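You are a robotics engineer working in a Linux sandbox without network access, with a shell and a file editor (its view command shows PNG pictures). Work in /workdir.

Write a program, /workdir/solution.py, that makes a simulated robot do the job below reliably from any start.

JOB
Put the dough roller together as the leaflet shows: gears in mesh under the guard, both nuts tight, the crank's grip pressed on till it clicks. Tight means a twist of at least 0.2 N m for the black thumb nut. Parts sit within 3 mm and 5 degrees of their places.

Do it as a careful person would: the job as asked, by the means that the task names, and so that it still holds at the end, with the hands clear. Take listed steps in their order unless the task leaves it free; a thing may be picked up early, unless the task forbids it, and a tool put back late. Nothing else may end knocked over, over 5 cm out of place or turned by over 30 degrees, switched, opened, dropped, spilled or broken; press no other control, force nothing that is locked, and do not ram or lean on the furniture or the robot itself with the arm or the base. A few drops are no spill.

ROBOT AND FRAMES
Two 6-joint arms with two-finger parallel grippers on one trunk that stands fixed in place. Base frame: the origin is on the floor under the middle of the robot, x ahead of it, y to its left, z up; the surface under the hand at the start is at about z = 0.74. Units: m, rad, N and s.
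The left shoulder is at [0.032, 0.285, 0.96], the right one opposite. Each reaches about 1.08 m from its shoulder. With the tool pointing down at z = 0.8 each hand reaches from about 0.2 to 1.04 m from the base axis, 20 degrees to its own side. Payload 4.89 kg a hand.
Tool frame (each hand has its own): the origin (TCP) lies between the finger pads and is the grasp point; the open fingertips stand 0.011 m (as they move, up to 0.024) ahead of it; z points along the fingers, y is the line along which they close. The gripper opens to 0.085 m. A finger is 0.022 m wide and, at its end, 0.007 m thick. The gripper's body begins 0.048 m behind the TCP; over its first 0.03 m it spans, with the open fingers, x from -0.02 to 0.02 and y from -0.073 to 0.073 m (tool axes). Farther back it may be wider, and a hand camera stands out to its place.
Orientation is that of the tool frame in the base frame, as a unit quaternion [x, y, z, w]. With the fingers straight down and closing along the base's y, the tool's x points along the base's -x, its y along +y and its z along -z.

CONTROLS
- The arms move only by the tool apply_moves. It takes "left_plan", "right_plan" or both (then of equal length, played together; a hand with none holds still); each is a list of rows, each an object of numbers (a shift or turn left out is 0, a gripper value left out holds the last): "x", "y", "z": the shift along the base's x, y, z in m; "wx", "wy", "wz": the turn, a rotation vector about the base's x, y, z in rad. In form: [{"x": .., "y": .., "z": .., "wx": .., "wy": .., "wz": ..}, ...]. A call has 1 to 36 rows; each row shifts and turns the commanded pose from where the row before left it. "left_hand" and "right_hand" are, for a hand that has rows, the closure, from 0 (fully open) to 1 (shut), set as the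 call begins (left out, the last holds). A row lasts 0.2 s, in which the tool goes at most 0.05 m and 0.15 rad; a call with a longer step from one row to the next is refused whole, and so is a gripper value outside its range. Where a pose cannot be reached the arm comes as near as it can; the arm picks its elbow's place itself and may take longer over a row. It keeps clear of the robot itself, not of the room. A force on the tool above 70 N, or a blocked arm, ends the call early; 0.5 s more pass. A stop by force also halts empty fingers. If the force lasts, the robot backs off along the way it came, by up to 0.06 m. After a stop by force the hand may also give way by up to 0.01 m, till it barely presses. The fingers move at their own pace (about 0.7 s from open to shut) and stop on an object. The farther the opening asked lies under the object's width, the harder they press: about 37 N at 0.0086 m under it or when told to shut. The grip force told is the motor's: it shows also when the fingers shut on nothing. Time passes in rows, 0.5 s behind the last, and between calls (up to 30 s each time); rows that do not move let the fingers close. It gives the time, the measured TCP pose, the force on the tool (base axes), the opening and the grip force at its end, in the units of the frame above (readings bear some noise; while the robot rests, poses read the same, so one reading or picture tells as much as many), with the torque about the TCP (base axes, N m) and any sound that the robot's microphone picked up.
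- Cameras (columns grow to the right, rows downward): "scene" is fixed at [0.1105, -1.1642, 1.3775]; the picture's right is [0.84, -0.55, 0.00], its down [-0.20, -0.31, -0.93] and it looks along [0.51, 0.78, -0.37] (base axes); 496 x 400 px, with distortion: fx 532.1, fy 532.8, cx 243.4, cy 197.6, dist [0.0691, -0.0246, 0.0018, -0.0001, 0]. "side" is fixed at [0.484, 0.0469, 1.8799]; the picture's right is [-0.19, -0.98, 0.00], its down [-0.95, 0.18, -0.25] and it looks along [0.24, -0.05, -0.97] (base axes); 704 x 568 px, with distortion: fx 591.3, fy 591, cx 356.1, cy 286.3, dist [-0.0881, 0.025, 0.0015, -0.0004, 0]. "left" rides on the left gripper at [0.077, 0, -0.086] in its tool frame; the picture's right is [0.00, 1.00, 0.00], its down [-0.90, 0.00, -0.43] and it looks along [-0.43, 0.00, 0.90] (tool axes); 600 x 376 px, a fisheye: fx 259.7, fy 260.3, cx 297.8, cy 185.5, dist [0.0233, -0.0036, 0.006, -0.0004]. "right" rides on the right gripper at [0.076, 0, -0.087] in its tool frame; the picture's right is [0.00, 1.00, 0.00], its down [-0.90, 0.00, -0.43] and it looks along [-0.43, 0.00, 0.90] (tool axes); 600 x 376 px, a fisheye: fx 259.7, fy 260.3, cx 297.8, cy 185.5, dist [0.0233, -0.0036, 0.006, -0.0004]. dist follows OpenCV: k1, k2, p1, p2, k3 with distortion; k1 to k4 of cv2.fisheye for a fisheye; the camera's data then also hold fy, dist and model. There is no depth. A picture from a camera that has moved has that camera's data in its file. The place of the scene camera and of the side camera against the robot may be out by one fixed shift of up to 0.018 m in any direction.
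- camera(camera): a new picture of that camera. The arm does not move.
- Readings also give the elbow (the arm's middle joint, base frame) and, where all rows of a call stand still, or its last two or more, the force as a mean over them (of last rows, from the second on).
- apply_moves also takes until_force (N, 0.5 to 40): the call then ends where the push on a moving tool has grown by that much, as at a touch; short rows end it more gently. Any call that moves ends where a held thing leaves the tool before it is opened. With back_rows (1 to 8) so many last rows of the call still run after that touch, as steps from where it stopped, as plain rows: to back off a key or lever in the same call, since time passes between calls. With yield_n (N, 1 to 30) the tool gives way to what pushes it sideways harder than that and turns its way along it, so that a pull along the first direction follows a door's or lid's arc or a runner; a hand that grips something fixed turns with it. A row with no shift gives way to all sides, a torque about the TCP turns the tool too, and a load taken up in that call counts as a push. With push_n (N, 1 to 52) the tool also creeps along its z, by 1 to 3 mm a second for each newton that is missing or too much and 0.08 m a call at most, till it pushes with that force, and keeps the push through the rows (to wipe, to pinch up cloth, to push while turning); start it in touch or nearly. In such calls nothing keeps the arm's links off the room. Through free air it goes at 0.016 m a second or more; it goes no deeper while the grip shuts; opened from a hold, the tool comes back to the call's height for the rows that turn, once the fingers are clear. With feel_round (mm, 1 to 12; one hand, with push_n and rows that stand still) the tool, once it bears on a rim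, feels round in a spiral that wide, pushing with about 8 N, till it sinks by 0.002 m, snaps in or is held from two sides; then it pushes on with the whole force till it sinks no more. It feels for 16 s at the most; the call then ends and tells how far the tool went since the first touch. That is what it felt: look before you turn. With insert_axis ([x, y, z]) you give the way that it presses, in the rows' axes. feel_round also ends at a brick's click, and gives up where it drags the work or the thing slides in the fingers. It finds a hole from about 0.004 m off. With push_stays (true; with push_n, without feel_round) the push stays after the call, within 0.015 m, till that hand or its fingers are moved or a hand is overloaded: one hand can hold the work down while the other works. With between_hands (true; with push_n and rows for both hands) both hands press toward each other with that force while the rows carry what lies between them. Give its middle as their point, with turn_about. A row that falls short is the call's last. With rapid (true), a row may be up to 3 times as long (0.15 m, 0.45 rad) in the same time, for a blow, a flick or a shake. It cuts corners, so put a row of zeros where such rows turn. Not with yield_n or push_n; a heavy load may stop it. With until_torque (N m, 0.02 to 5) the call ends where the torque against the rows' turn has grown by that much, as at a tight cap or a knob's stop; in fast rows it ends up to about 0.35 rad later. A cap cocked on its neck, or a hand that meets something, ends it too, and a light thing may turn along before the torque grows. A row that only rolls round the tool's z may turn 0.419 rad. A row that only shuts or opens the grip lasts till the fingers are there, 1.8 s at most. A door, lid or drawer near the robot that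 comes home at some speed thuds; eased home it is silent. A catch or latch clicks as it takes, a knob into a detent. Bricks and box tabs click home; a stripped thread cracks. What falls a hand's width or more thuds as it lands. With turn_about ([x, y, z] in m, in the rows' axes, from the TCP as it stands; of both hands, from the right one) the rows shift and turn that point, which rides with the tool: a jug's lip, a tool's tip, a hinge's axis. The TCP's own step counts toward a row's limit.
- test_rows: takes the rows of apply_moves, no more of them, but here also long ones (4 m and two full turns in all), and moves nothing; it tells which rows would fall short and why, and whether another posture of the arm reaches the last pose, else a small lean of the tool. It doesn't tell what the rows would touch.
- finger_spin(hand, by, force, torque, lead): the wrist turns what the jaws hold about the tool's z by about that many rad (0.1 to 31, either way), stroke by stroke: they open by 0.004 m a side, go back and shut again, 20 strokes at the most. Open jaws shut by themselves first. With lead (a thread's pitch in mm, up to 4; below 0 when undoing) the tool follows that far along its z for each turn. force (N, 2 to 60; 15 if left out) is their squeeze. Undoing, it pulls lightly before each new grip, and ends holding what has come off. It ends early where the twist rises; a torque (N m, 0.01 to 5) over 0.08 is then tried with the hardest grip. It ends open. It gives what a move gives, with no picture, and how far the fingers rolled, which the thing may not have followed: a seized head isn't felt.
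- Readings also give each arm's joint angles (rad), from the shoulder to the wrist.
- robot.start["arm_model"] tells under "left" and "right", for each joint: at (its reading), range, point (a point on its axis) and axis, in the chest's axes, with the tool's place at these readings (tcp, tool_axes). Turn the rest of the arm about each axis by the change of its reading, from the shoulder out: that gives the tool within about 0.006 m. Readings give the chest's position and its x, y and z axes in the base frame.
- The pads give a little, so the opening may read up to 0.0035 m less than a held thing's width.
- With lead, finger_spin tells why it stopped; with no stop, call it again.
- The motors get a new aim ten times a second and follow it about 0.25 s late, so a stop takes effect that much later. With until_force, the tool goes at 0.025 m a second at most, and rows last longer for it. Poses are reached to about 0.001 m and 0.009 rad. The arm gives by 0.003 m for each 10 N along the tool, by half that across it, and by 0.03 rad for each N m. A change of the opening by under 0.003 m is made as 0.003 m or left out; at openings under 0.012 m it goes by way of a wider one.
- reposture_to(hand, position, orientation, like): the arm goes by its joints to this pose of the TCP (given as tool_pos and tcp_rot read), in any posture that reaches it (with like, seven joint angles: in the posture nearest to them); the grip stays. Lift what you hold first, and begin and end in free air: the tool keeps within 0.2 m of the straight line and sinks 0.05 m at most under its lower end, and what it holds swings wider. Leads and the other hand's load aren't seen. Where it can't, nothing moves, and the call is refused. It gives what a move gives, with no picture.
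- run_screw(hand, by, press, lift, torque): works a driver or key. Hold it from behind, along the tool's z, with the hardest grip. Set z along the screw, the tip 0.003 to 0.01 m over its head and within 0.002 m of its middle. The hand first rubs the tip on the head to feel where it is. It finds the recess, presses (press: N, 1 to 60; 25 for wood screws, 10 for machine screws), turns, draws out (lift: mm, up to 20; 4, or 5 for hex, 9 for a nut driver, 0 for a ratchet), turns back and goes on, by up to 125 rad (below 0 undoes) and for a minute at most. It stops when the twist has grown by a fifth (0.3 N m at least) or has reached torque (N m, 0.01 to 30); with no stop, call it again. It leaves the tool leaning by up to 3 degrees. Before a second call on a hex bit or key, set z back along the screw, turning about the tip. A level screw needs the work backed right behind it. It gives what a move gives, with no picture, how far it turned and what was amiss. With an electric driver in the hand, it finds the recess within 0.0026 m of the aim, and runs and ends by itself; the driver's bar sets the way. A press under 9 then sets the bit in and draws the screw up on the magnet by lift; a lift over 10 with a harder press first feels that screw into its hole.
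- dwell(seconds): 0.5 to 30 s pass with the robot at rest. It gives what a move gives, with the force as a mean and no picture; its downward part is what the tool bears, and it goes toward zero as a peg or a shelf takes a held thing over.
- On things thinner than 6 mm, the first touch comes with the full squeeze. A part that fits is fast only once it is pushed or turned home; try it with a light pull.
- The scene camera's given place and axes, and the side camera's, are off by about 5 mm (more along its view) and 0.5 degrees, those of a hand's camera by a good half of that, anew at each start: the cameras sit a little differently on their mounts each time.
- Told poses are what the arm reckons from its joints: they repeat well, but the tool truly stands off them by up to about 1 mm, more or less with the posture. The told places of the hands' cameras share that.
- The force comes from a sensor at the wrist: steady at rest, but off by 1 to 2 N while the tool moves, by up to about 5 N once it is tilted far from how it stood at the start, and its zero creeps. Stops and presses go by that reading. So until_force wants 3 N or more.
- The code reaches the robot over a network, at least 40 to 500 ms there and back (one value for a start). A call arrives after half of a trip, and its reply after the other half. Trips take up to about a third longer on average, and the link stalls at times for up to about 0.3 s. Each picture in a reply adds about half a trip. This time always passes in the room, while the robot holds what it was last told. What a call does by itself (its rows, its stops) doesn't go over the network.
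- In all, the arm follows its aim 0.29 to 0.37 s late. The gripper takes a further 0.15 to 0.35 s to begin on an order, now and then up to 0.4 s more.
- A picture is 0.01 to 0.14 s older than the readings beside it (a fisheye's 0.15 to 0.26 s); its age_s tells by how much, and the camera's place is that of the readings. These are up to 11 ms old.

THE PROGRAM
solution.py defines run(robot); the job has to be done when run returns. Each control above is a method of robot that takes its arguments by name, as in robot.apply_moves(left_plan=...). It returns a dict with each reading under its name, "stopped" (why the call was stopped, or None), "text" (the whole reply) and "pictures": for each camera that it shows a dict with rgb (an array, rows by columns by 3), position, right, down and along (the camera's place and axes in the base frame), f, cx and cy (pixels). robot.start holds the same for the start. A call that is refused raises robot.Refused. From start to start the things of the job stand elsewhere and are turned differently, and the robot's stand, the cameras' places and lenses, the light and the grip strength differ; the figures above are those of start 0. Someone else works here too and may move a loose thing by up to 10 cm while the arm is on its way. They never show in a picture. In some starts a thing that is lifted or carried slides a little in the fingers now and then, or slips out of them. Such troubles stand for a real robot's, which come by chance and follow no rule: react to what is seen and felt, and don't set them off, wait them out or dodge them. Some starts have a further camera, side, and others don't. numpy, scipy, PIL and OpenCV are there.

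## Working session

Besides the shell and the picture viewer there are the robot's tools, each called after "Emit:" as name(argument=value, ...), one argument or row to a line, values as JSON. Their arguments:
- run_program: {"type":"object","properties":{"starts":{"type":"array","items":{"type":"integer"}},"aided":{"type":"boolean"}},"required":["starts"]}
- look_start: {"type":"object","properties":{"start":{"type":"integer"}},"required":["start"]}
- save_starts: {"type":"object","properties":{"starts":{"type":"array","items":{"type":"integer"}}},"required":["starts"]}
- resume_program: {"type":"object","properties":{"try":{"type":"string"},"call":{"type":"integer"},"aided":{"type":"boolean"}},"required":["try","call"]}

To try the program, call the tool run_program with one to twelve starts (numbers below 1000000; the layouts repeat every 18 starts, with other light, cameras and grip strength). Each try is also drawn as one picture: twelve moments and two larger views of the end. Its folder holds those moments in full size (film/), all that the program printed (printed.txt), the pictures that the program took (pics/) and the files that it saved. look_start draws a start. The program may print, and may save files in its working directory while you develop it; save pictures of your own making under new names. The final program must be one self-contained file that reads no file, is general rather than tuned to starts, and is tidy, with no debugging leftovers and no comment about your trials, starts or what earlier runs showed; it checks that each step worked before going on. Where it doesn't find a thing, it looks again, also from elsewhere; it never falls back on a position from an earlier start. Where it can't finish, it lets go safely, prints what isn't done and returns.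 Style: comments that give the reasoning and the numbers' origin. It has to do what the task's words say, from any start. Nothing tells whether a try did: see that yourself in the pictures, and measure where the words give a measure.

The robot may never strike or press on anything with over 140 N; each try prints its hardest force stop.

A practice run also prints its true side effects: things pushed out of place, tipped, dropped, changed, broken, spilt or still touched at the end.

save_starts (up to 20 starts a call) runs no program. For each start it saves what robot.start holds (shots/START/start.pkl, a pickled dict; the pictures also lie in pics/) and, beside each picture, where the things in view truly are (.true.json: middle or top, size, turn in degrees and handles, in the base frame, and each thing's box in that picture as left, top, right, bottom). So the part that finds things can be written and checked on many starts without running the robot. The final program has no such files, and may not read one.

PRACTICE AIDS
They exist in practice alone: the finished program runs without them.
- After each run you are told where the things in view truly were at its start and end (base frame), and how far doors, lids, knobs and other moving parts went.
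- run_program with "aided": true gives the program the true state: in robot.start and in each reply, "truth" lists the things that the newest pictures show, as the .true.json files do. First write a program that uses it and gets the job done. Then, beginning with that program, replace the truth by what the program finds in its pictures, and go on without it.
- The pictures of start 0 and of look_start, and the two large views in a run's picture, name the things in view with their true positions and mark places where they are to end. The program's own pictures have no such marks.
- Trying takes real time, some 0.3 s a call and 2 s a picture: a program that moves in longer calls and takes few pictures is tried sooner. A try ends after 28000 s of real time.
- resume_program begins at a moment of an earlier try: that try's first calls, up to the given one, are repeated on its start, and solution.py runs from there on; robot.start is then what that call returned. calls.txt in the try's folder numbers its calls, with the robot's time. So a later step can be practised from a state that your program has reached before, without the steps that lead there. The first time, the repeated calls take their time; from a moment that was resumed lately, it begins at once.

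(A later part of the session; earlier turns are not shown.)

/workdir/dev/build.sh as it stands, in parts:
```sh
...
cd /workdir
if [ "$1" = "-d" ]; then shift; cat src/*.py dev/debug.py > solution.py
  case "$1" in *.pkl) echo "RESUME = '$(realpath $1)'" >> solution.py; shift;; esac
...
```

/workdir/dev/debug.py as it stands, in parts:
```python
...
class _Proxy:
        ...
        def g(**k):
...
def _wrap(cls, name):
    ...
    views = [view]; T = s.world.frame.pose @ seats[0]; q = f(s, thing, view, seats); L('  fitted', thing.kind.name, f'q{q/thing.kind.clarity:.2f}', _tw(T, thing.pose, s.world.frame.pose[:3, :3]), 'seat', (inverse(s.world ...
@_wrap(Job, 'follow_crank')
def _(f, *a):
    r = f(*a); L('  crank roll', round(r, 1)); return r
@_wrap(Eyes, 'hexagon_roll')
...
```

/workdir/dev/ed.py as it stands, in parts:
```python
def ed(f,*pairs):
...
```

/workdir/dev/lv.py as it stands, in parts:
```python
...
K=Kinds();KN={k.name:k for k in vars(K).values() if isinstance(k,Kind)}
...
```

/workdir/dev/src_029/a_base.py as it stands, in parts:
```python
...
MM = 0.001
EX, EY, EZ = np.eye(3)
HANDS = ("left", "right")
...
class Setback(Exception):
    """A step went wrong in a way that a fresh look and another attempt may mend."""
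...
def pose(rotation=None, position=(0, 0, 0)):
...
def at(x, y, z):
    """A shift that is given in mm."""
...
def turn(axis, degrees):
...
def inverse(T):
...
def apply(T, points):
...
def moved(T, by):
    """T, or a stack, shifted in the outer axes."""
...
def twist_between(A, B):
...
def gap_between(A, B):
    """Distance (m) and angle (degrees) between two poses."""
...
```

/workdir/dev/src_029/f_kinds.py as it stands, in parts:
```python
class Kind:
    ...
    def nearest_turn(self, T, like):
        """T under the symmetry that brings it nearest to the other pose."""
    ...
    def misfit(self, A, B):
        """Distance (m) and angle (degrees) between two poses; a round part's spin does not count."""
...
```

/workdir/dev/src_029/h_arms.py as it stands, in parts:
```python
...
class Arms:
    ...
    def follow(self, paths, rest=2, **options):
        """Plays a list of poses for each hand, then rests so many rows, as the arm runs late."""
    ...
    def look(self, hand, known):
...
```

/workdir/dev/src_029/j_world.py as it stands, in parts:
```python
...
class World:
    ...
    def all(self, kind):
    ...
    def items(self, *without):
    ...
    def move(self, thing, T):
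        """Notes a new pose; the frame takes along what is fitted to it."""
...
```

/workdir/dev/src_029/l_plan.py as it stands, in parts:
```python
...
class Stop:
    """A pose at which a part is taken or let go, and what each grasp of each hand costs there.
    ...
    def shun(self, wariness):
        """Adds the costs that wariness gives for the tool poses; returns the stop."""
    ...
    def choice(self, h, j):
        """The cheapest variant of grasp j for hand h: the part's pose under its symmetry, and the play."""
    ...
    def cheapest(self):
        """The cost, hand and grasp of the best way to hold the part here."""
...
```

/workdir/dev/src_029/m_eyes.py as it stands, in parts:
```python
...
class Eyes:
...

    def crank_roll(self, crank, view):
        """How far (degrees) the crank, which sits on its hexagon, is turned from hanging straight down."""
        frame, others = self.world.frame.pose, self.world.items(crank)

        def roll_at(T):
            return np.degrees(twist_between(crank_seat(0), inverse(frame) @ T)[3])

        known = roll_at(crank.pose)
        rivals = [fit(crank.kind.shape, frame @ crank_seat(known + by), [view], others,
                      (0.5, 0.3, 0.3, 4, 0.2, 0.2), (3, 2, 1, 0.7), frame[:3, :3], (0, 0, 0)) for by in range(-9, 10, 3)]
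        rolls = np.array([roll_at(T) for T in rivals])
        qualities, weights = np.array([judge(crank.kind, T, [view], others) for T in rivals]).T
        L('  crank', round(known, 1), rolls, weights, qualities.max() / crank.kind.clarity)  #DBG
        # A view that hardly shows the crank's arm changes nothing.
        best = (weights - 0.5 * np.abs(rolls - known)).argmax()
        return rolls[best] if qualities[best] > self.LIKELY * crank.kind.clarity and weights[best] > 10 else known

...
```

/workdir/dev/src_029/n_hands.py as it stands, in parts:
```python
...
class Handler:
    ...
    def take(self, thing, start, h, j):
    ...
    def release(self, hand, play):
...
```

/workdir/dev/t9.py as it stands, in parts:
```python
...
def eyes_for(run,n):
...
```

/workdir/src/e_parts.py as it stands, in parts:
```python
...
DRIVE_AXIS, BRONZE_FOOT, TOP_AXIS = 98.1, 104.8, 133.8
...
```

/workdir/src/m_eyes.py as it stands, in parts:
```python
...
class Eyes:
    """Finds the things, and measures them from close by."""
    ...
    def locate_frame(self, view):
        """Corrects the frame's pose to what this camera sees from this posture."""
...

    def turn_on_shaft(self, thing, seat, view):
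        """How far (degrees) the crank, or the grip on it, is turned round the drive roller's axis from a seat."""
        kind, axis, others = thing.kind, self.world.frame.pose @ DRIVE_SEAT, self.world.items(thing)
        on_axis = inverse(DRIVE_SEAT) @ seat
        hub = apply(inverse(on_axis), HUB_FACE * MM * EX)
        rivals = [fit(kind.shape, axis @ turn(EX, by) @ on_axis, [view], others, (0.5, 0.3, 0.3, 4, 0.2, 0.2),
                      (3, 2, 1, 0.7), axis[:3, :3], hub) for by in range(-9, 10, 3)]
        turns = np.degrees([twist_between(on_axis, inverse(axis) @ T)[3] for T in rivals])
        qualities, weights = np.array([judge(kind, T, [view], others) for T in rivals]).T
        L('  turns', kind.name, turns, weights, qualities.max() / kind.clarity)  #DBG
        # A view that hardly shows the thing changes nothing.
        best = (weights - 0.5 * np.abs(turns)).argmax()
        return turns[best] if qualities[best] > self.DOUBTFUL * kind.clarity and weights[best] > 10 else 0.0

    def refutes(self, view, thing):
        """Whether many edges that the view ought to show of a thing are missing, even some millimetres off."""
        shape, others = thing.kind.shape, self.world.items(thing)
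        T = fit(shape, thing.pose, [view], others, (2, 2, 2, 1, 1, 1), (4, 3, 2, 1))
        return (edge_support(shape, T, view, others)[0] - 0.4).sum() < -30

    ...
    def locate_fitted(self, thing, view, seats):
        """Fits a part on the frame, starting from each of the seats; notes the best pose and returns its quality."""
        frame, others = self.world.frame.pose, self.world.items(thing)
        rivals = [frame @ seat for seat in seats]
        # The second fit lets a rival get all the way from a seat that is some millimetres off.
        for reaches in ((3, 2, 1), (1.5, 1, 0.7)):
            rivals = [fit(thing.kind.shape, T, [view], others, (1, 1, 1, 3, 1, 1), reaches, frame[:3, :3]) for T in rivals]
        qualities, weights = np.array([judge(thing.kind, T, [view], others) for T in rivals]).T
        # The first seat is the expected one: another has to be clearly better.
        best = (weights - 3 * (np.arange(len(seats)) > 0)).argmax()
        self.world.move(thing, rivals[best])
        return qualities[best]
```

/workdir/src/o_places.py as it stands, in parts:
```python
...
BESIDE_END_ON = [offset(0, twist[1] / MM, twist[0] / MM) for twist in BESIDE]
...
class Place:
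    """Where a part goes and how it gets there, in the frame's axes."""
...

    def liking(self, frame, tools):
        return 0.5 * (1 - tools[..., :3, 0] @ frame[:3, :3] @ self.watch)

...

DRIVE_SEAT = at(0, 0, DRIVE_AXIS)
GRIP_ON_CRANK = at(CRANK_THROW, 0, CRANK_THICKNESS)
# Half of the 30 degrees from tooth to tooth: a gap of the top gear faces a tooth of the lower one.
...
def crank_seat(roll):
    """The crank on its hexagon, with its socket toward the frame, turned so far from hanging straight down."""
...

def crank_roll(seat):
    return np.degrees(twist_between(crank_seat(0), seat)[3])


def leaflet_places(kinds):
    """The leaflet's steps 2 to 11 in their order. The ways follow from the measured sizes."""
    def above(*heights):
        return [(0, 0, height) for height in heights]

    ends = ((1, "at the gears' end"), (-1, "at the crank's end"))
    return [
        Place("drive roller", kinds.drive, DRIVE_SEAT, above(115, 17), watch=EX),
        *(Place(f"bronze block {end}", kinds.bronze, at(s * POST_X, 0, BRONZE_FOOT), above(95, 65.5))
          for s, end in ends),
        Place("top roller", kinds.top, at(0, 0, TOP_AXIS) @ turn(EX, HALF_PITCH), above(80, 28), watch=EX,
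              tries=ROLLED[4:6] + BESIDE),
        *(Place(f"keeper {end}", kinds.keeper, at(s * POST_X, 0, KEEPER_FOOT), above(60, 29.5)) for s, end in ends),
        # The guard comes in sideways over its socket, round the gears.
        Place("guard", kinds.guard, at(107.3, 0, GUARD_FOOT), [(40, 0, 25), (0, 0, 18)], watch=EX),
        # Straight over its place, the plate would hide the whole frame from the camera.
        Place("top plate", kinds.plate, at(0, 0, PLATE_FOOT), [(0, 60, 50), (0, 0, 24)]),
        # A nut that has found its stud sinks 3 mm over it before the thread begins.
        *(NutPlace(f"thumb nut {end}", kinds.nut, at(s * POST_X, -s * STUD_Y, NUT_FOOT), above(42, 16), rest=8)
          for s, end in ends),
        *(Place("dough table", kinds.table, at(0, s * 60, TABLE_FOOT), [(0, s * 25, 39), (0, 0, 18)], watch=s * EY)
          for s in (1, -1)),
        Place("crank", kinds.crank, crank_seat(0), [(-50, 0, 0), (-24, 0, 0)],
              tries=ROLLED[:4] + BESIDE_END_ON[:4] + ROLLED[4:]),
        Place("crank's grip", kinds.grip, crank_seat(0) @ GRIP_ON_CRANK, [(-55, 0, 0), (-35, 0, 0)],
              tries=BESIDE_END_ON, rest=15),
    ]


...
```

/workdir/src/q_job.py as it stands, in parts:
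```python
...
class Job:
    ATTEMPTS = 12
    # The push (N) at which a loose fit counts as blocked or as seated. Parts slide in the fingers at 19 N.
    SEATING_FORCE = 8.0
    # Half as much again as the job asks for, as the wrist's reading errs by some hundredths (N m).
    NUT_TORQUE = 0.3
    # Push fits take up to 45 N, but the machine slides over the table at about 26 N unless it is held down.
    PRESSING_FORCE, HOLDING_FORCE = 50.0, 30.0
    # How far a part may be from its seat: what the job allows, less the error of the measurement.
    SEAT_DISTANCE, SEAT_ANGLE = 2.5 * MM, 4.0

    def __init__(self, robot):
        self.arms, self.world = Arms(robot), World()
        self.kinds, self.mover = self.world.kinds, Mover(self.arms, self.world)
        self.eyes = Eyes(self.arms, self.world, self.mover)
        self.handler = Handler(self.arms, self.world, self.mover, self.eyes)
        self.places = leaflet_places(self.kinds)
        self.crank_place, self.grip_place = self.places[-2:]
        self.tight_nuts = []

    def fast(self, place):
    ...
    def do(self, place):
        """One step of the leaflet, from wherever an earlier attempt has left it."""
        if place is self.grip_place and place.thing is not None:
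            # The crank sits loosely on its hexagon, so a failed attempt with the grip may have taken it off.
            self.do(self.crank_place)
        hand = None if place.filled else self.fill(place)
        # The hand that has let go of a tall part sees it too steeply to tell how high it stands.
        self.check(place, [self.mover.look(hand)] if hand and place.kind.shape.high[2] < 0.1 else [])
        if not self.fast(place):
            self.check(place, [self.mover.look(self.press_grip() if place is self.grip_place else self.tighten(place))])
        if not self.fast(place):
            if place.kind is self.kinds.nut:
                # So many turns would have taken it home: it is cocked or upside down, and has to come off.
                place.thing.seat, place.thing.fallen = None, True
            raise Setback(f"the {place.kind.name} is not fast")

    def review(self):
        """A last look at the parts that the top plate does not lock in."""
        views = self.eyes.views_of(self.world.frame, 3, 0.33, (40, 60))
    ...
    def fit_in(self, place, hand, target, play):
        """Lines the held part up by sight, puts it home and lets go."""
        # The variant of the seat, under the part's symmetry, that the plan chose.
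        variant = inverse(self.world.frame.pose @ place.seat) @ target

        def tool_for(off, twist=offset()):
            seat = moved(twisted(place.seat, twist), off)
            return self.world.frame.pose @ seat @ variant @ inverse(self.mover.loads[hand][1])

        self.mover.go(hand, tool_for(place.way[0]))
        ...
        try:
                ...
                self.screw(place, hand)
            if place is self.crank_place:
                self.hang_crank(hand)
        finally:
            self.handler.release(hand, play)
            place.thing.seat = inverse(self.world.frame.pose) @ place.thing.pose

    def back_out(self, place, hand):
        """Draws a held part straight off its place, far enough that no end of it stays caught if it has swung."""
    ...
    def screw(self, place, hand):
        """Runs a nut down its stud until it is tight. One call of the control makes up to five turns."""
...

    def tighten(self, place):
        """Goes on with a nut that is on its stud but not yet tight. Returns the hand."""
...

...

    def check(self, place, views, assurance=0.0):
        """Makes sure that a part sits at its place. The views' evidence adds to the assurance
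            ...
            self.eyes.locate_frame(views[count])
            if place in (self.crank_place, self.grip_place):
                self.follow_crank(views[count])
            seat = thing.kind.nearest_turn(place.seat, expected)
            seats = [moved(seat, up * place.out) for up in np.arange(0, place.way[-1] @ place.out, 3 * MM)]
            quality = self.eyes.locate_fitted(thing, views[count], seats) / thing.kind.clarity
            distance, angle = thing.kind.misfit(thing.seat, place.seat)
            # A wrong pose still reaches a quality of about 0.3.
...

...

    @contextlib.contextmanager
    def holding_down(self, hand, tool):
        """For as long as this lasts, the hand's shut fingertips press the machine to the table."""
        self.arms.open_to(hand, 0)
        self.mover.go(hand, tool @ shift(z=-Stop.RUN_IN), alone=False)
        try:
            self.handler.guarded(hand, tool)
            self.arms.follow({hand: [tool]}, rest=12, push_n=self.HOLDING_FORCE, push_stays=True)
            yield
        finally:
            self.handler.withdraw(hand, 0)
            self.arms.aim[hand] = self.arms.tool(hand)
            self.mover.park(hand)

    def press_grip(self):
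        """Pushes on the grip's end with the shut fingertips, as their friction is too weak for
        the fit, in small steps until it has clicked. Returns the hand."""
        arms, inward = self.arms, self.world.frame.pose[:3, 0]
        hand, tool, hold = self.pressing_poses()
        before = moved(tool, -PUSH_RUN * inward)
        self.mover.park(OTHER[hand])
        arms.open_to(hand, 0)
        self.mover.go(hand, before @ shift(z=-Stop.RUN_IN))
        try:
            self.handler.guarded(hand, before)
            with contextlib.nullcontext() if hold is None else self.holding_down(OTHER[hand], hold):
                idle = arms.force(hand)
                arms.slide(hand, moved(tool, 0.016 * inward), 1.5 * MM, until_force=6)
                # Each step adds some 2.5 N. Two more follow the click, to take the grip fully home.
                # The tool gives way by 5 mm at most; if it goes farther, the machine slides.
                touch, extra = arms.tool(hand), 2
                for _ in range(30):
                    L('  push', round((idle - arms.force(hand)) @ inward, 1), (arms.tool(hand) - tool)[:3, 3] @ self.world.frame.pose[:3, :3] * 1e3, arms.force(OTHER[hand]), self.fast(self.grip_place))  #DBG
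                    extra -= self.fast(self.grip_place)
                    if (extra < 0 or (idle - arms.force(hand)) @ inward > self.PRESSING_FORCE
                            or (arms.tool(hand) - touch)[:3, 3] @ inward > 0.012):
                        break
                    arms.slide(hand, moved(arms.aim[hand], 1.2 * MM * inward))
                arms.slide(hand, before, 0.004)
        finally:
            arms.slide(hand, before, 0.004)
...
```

View /workdir/dev/m.png

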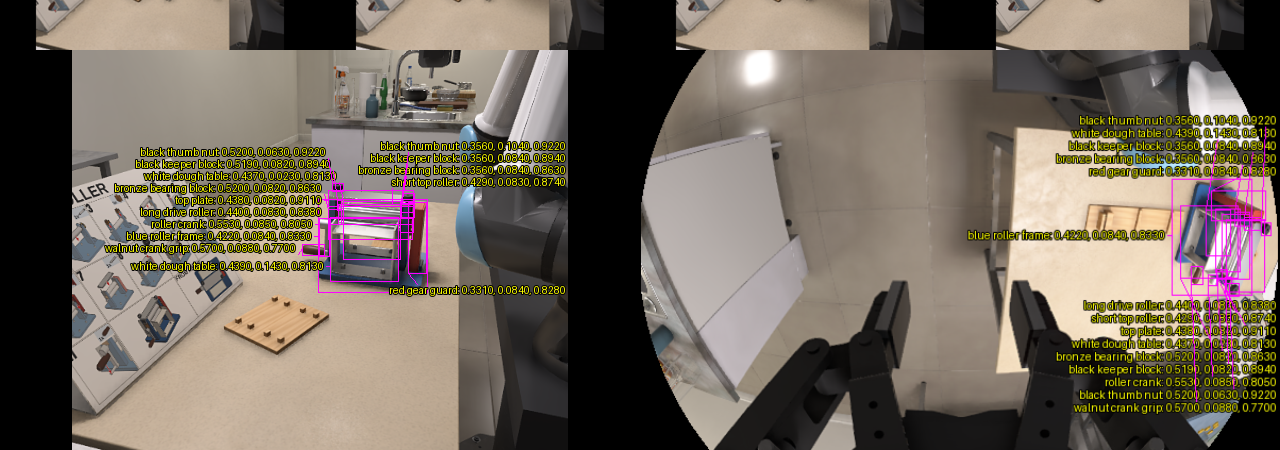

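```bash
cd /workdir/dev && cat > _e.py <<'EOF'
from ed import ed
old=open('src_029/m_eyes.py').read()
fn=old[old.index('    def crank_roll('):old.index('    def refutes(')]
s=open('../src/m_eyes.py').read()
a=s.index('    def turn_on_shaft('); b=s.index('    def refutes(')
open('../src/m_eyes.py','w').write(s[:a]+fn+s[b:])
ed('m_', '''        frame, others = self.world.frame.pose, self.world.items(crank)

        def roll_at(T):
            return np.degrees(twist_between(crank_seat(0), inverse(frame) @ T)[3])

        known = roll_at(crank.pose)
''', '''        frame, others = self.world.frame.pose, self.world.items(crank)
        known = roll_of(inverse(frame) @ crank.pose)
''', "rolls = np.array([roll_at(T) for T in rivals])", "rolls = np.array([roll_of(inverse(frame) @ T) for T in rivals])",
'''        # The first seat is the expected one: another has to be clearly better.
        best = (weights - 3 * (np.arange(len(seats)) > 0)).argmax()
''', '''        # The first seat is the expected one: another has to be clearly better, the more so if it is turned.
        turns = np.array([gap_between(seat, seats[0])[1] for seat in seats])
        best = (weights - 3 * (np.arange(len(seats)) > 0) - turns).argmax()
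''')
ed('o_', '''def crank_roll(seat):
    return np.degrees(twist_between(crank_seat(0), seat)[3])
''', '''def roll_of(seat):
    """The other way round: how far (degrees) the crank is turned at this seat."""
    return np.degrees(twist_between(crank_seat(0), seat)[3])


def round_drive(degrees):
    """A turn round the drive roller's axis."""
    return DRIVE_SEAT @ turn(EX, degrees) @ inverse(DRIVE_SEAT)
''',
'''    def liking(self, frame, tools):
        return 0.5 * (1''', '''    def likely_seats(self, like):
        """Where the part may be once it is let go: at its seat, in the turn nearest to like, or short of it."""
        seat = self.kind.nearest_turn(self.seat, like)
        return [moved(seat, up * self.out) for up in np.arange(0, self.way[-1] @ self.out, 3 * MM)]

    def liking(self, frame, tools):
        return 0.5 * (1''',
'''DRIVE_SEAT = at(0, 0, DRIVE_AXIS)
''', '''class GripPlace(Place):
    def likely_seats(self, like):
        """A push on the grip may also turn the crank by some degrees."""
        seats = super().likely_seats(like)
        return [round_drive(by) @ seat for by in (0, -3, 3, -6, 6) for seat in seats]


DRIVE_SEAT = at(0, 0, DRIVE_AXIS)
''',
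'''        Place("crank's grip", kinds.grip, crank_seat(0) @ GRIP_ON_CRANK, [(-55, 0, 0), (-35, 0, 0)],
              tries=BESIDE_END_ON, rest=15),''', '''        GripPlace("crank's grip", kinds.grip, crank_seat(0) @ GRIP_ON_CRANK, [(-55, 0, 0), (-35, 0, 0)],
                  tries=BESIDE_END_ON, rest=15),''')
s=open('../src/q_job.py').read()
a=s.index('    def tighten('); b=s.index('    def check(')
s=s[:a]+'''    @contextlib.contextmanager
    def gripping(self, place):
        """For as long as this lasts, a hand holds a fitted part where it sits."""
        thing, liking = place.thing, functools.partial(place.liking, self.world.frame.pose)
        stop = Stop(thing.kind, thing.pose, self.world.items(thing), (), liking).shun(self.mover.wariness)
        cost, h, j = stop.cheapest()
        if not np.isfinite(cost):
            raise Setback(f"no hand can turn the {thing.kind.name}")
        self.handler.take(thing, stop, h, j)
        try:
            yield HANDS[h]
        finally:
            self.handler.release(HANDS[h], stop.choice(h, j)[1])
            self.world.move(thing, thing.pose)

    def tighten(self, place):
        """Goes on with a nut that is on its stud but not yet tight. Returns the hand."""
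        with self.gripping(place) as hand:
            self.screw(place, hand)
        return hand

    def note_roll(self, roll):
        """Notes how far (degrees) the crank is turned from hanging straight down, which sets the grip's place too."""
        crank, grip = self.crank_place, self.grip_place
        crank.seat, grip.seat = crank_seat(roll), crank_seat(roll) @ GRIP_ON_CRANK
        self.world.move(crank.thing, self.world.frame.pose @ crank.seat)

    def follow_crank(self, view):
        self.note_roll(self.eyes.crank_roll(self.crank_place.thing, view))

    def hang_crank(self, hand):
        """Turns the crank, and the rollers with it, until it hangs straight down as in the leaflet."""
        frame, tool, roll = self.world.frame.pose, self.arms.aim[hand], roll_of(self.crank_place.seat)
        if abs(roll) > self.CRANK_ANGLE:
            # The shaft rolls up its seat by some degrees before it slides, and would roll back by as much.
            beyond = -roll - 7 * np.sign(roll)
            turns = np.r_[np.linspace(0, beyond, 15), np.linspace(beyond, -roll, 4)]
            self.arms.follow({hand: [frame @ round_drive(by) @ inverse(frame) @ tool for by in turns]})
            self.note_roll(0)

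    def straighten(self):
        """The press may have turned the crank a little; it is turned back by its grip."""
        for _ in range(3):
            if abs(roll_of(self.crank_place.seat)) > self.CRANK_ANGLE:
                with self.gripping(self.grip_place) as hand:
                    self.hang_crank(hand)
                self.check(self.grip_place, [self.mover.look(hand)])

'''+s[b:]
open('../src/q_job.py','w').write(s)
ed('q_', '''            if place is self.crank_place:
                self.hang_crank(hand)
''', '''            if place is self.crank_place:
                view = self.mover.look(hand)
                self.eyes.locate_frame(view)
                self.follow_crank(view)
                self.mover.loads[hand] = place.thing, inverse(view.tool) @ place.thing.pose
                self.hang_crank(hand)
''',
'''            if place in (self.crank_place, self.grip_place):
                self.follow_crank(views[count])
            seat = thing.kind.nearest_turn(place.seat, expected)
            seats = [moved(seat, up * place.out) for up in np.arange(0, place.way[-1] @ place.out, 3 * MM)]
            quality = self.eyes.locate_fitted(thing, views[count], seats) / thing.kind.clarity
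''', '''            # Once the grip is on, it shows the crank's turn far better than the thin arm does.
            if place is self.crank_place and not self.grip_place.filled:
                self.follow_crank(views[count])
            quality = self.eyes.locate_fitted(thing, views[count], place.likely_seats(expected)) / thing.kind.clarity
            if place is self.grip_place and quality > Eyes.SURE:
                _, y, z = apply(inverse(frame.pose @ DRIVE_SEAT), thing.middle)
                self.note_roll(np.degrees(np.arctan2(y, -z)))
''',
'''            raise Setback(f"the {place.kind.name} is not fast")
''', '''            raise Setback(f"the {place.kind.name} is not fast")
        if place is self.grip_place:
            self.straighten()
''',
'''    SEAT_DISTANCE, SEAT_ANGLE = 2.5 * MM, 4.0
''', '''    SEAT_DISTANCE, SEAT_ANGLE = 2.5 * MM, 4.0
    # The crank may hang so far (degrees) from straight down: at its grip that makes 2 mm.
    CRANK_ANGLE = 1.7
''')
d=open('debug.py').read().replace("""@_wrap(Job, 'follow_crank')
def _(f, *a):
    r = f(*a); L('  crank roll', round(r, 1)); return r""","""@_wrap(Job, 'note_roll')
def _(f, s, r):
    f(s, r); L('  crank roll', round(r, 1))""")
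open('debug.py','w').write(d)
EOF
python3 _e.py; cat > t12.py <<'EOF'
exec(open('/workdir/dev/t9.py').read().split("if __name__")[0])
import re
def L(*a): pass
P=leaflet_places(K)[-1]
for run in sys.argv[1:]:
  for d in sorted(glob.glob(f'/workdir/runs/{run}*')):
    txt=open(d+'/log.txt').read(); r=d.split('/')[-1]
    ns=sorted({int(m) for m in re.findall(r'\[(\d+)\]\s+fitted crank grip',txt)})[:7]
    out=[];t=time.time()
    for n in ns:
        try: v,W,E=eyes_for(r,n); E.locate_frame(v)
        except Exception as e: continue
        c=W.all(K.crank)[0]; g=W.all(K.grip)[0]
        if g.seat is None or c.seat is None: continue
        known=roll_of(c.seat); P.seat=crank_seat(known)@GRIP_ON_CRANK
        q=E.locate_fitted(g,v,P.likely_seats(g.seat))/K.grip.clarity
        _,y,z=apply(inverse(W.frame.pose@DRIVE_SEAT),g.middle); roll=np.degrees(np.arctan2(y,-z))
        dd,a=K.grip.misfit(g.seat,crank_seat(roll)@GRIP_ON_CRANK)
        out.append(f'{n}: {known:.1f}>{roll:.1f} q{q:.2f} d{dd*1e3:.1f}')
    print(r[-7:],' | '.join(out),f'{(time.time()-t)/max(1,len(ns)):.1f}s')
EOF
(python3 t12.py 029 > /tmp/a.txt & python3 t12.py 024 > /tmp/b.txt; wait); cat /tmp/a.txt /tmp/b.txt
```

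```text
start57 533: -0.1>-1.6 q0.84 d13.7 | 536: -0.1>-0.8 q1.24 d11.7 | 563: -0.1>-2.5 q0.93 d0.5 | 566: -0.1>-1.9 q1.27 d0.8 | 568: -0.1>-2.0 q0.91 d0.7 | 576: -2.7>-2.8 q1.19 d0.3 1.0s
start58 549: -1.5>-2.2 q0.88 d9.9 | 553: -1.5>-3.1 q1.26 d8.0 | 581: -1.5>-2.5 q0.90 d0.4 | 587: -1.5>-2.7 q1.24 d0.8 | 593: -2.8>-2.0 q1.26 d1.2 1.0s
start59 582: 1.8>1.9 q0.84 d2.8 | 585: 1.8>2.4 q1.17 d1.5 | 587: 5.8>1.6 q0.86 d3.0 | 589: 5.8>2.0 q1.19 d1.9 | 591: 5.4>1.6 q0.84 d3.5 1.0s
start60 993: 0.5>1.0 q0.93 d10.8 | 1018: 0.5>0.6 q0.89 d0.1 | 1021: 0.5>0.9 q1.26 d2.4 | 1029: 0.5>0.6 q0.91 d33.1 0.9s
start61 686: -1.5>-2.1 q0.94 d8.2 | 711: -1.5>-2.1 q0.96 d0.6 | 718: -1.5>-1.3 q1.26 d1.0 1.0s
start62 573: -2.5>-5.0 q0.68 d1.7 | 576: -5.8>-4.7 q0.93 d1.6 | 601: -5.8>-5.2 q0.89 d0.2 | 606: -5.8>-5.2 q1.22 d0.8 | 612: -4.9>-4.9 q0.75 d26.9 1.0s
start63 693: -1.5>-1.7 q0.94 d6.6 | 718: -1.5>-1.4 q1.16 d0.4 | 725: -1.5>-1.5 q0.74 d0.4 0.9s
start64 525: -0.2>-0.4 q0.99 d1.9 | 550: -0.2>-1.3 q1.02 d0.4 | 557: -0.2>-0.4 q1.15 d0.5 1.0s
start65 489: 0.0>-0.9 q0.96 d5.0 | 511: 0.0>-1.1 q0.92 d0.3 | 518: 0.0>-0.7 q0.91 d0.3 0.9s
start66 636: 1.5>2.3 q1.05 d1.6 | 663: 1.5>4.3 q0.95 d0.3 | 666: 1.5>2.6 q1.02 d0.8 | 668: 1.5>2.0 q1.32 d0.5 | 676: 1.5>1.5 q0.00 d0.0 0.8s
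start42  0.0s
start43 563: -5.2>-3.3 q1.05 d2.4 | 585: -3.5>-3.7 q0.97 d0.2 | 592: -3.5>-2.9 q1.25 d1.4 | 594: -6.6>-4.5 q0.96 d1.1 1.0s
start45  0.0s
start46 526: 5.2>4.6 q1.00 d1.9 | 551: 4.9>5.1 q1.00 d0.3 | 558: 4.9>5.2 q1.12 d1.1 | 560: 10.7>5.1 q0.79 d0.7 | 562: 10.7>5.5 q0.91 d0.8 1.1s
start48 617: 0.7>-1.0 q0.99 d7.5 | 620: 0.7>-2.3 q1.08 d6.8 | 622: -7.4>-2.9 q0.99 d8.6 | 647: -2.3>-1.9 q1.00 d0.3 | 654: -2.3>-2.2 q1.09 d0.7 1.0s
start49 553: 4.3>4.3 q1.00 d3.2 | 575: 4.3>4.4 q0.97 d0.1 | 582: 4.3>4.1 q1.34 d0.9 1.0s
start50 525: 1.6>1.3 q0.90 d15.1 | 528: 1.4>1.7 q1.31 d12.0 | 555: 1.4>1.3 q1.02 d0.2 | 562: 1.4>2.1 q0.88 d0.8 0.9s
start53 599: -4.6>-3.7 q1.05 d3.2 | 626: -4.4>-4.2 q0.91 d2.0 | 634: -4.4>-4.5 q0.94 d0.5 1.0s
start54 595: -1.2>0.6 q0.92 d2.2 | 620: -1.2>2.4 q0.97 d0.5 | 623: -1.2>2.4 q1.10 d0.9 | 629: 2.5>2.2 q1.24 d0.4 1.0s
start56 550: -0.2>0.2 q0.85 d17.9 | 553: -0.2>0.4 q0.97 d13.9 | 555: 1.8>0.1 q1.10 d14.7 | 581: 1.8>-2.7 q0.90 d1.8 | 584: 1.8>-2.4 q1.18 d0.4 | 586: 2.5>-2.4 q1.27 d1.0 | 589: -8.1>-3.5 q0.97 d0.7 0.9s
```

```bash
cd /workdir; ls; wc -l src/*; cat dev/build.sh; ls runs | tail -20
```

```text
dev
pics
runs
shots
solution.py
src
start0
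   122 src/a_base.py
   157 src/b_shape.py
    32 src/c_grip.py
   207 src/d_view.py
   133 src/e_parts.py
   155 src/f_kinds.py
   172 src/g_kin.py
    94 src/h_arms.py
   240 src/i_find.py
   131 src/j_world.py
   249 src/k_mover.py
   175 src/l_plan.py
   313 src/m_eyes.py
   226 src/n_hands.py
   138 src/o_places.py
   190 src/p_site.py
   400 src/q_job.py
  3134 total
#!/bin/sh
# build.sh            final program;  build.sh -d [state.pkl] [more files]   with the harness
cd /workdir
if [ "$1" = "-d" ]; then shift; cat src/*.py dev/debug.py > solution.py
  case "$1" in *.pkl) echo "RESUME = '$(realpath $1)'" >> solution.py; shift;; esac
  for f in "$@"; do cat $f >> solution.py; done
else cat src/*.py "$@" | grep -v "#DBG" > solution.py; fi
python3 -m py_compile solution.py && rm -rf __pycache__
024_start48
024_start49
024_start50
024_start53
024_start54
024_start56
025_start45
026_start45
027_start45
028_start42
029_start57
029_start58
029_start59
029_start60
029_start61
029_start62
029_start63
029_start64
029_start65
029_start66
```

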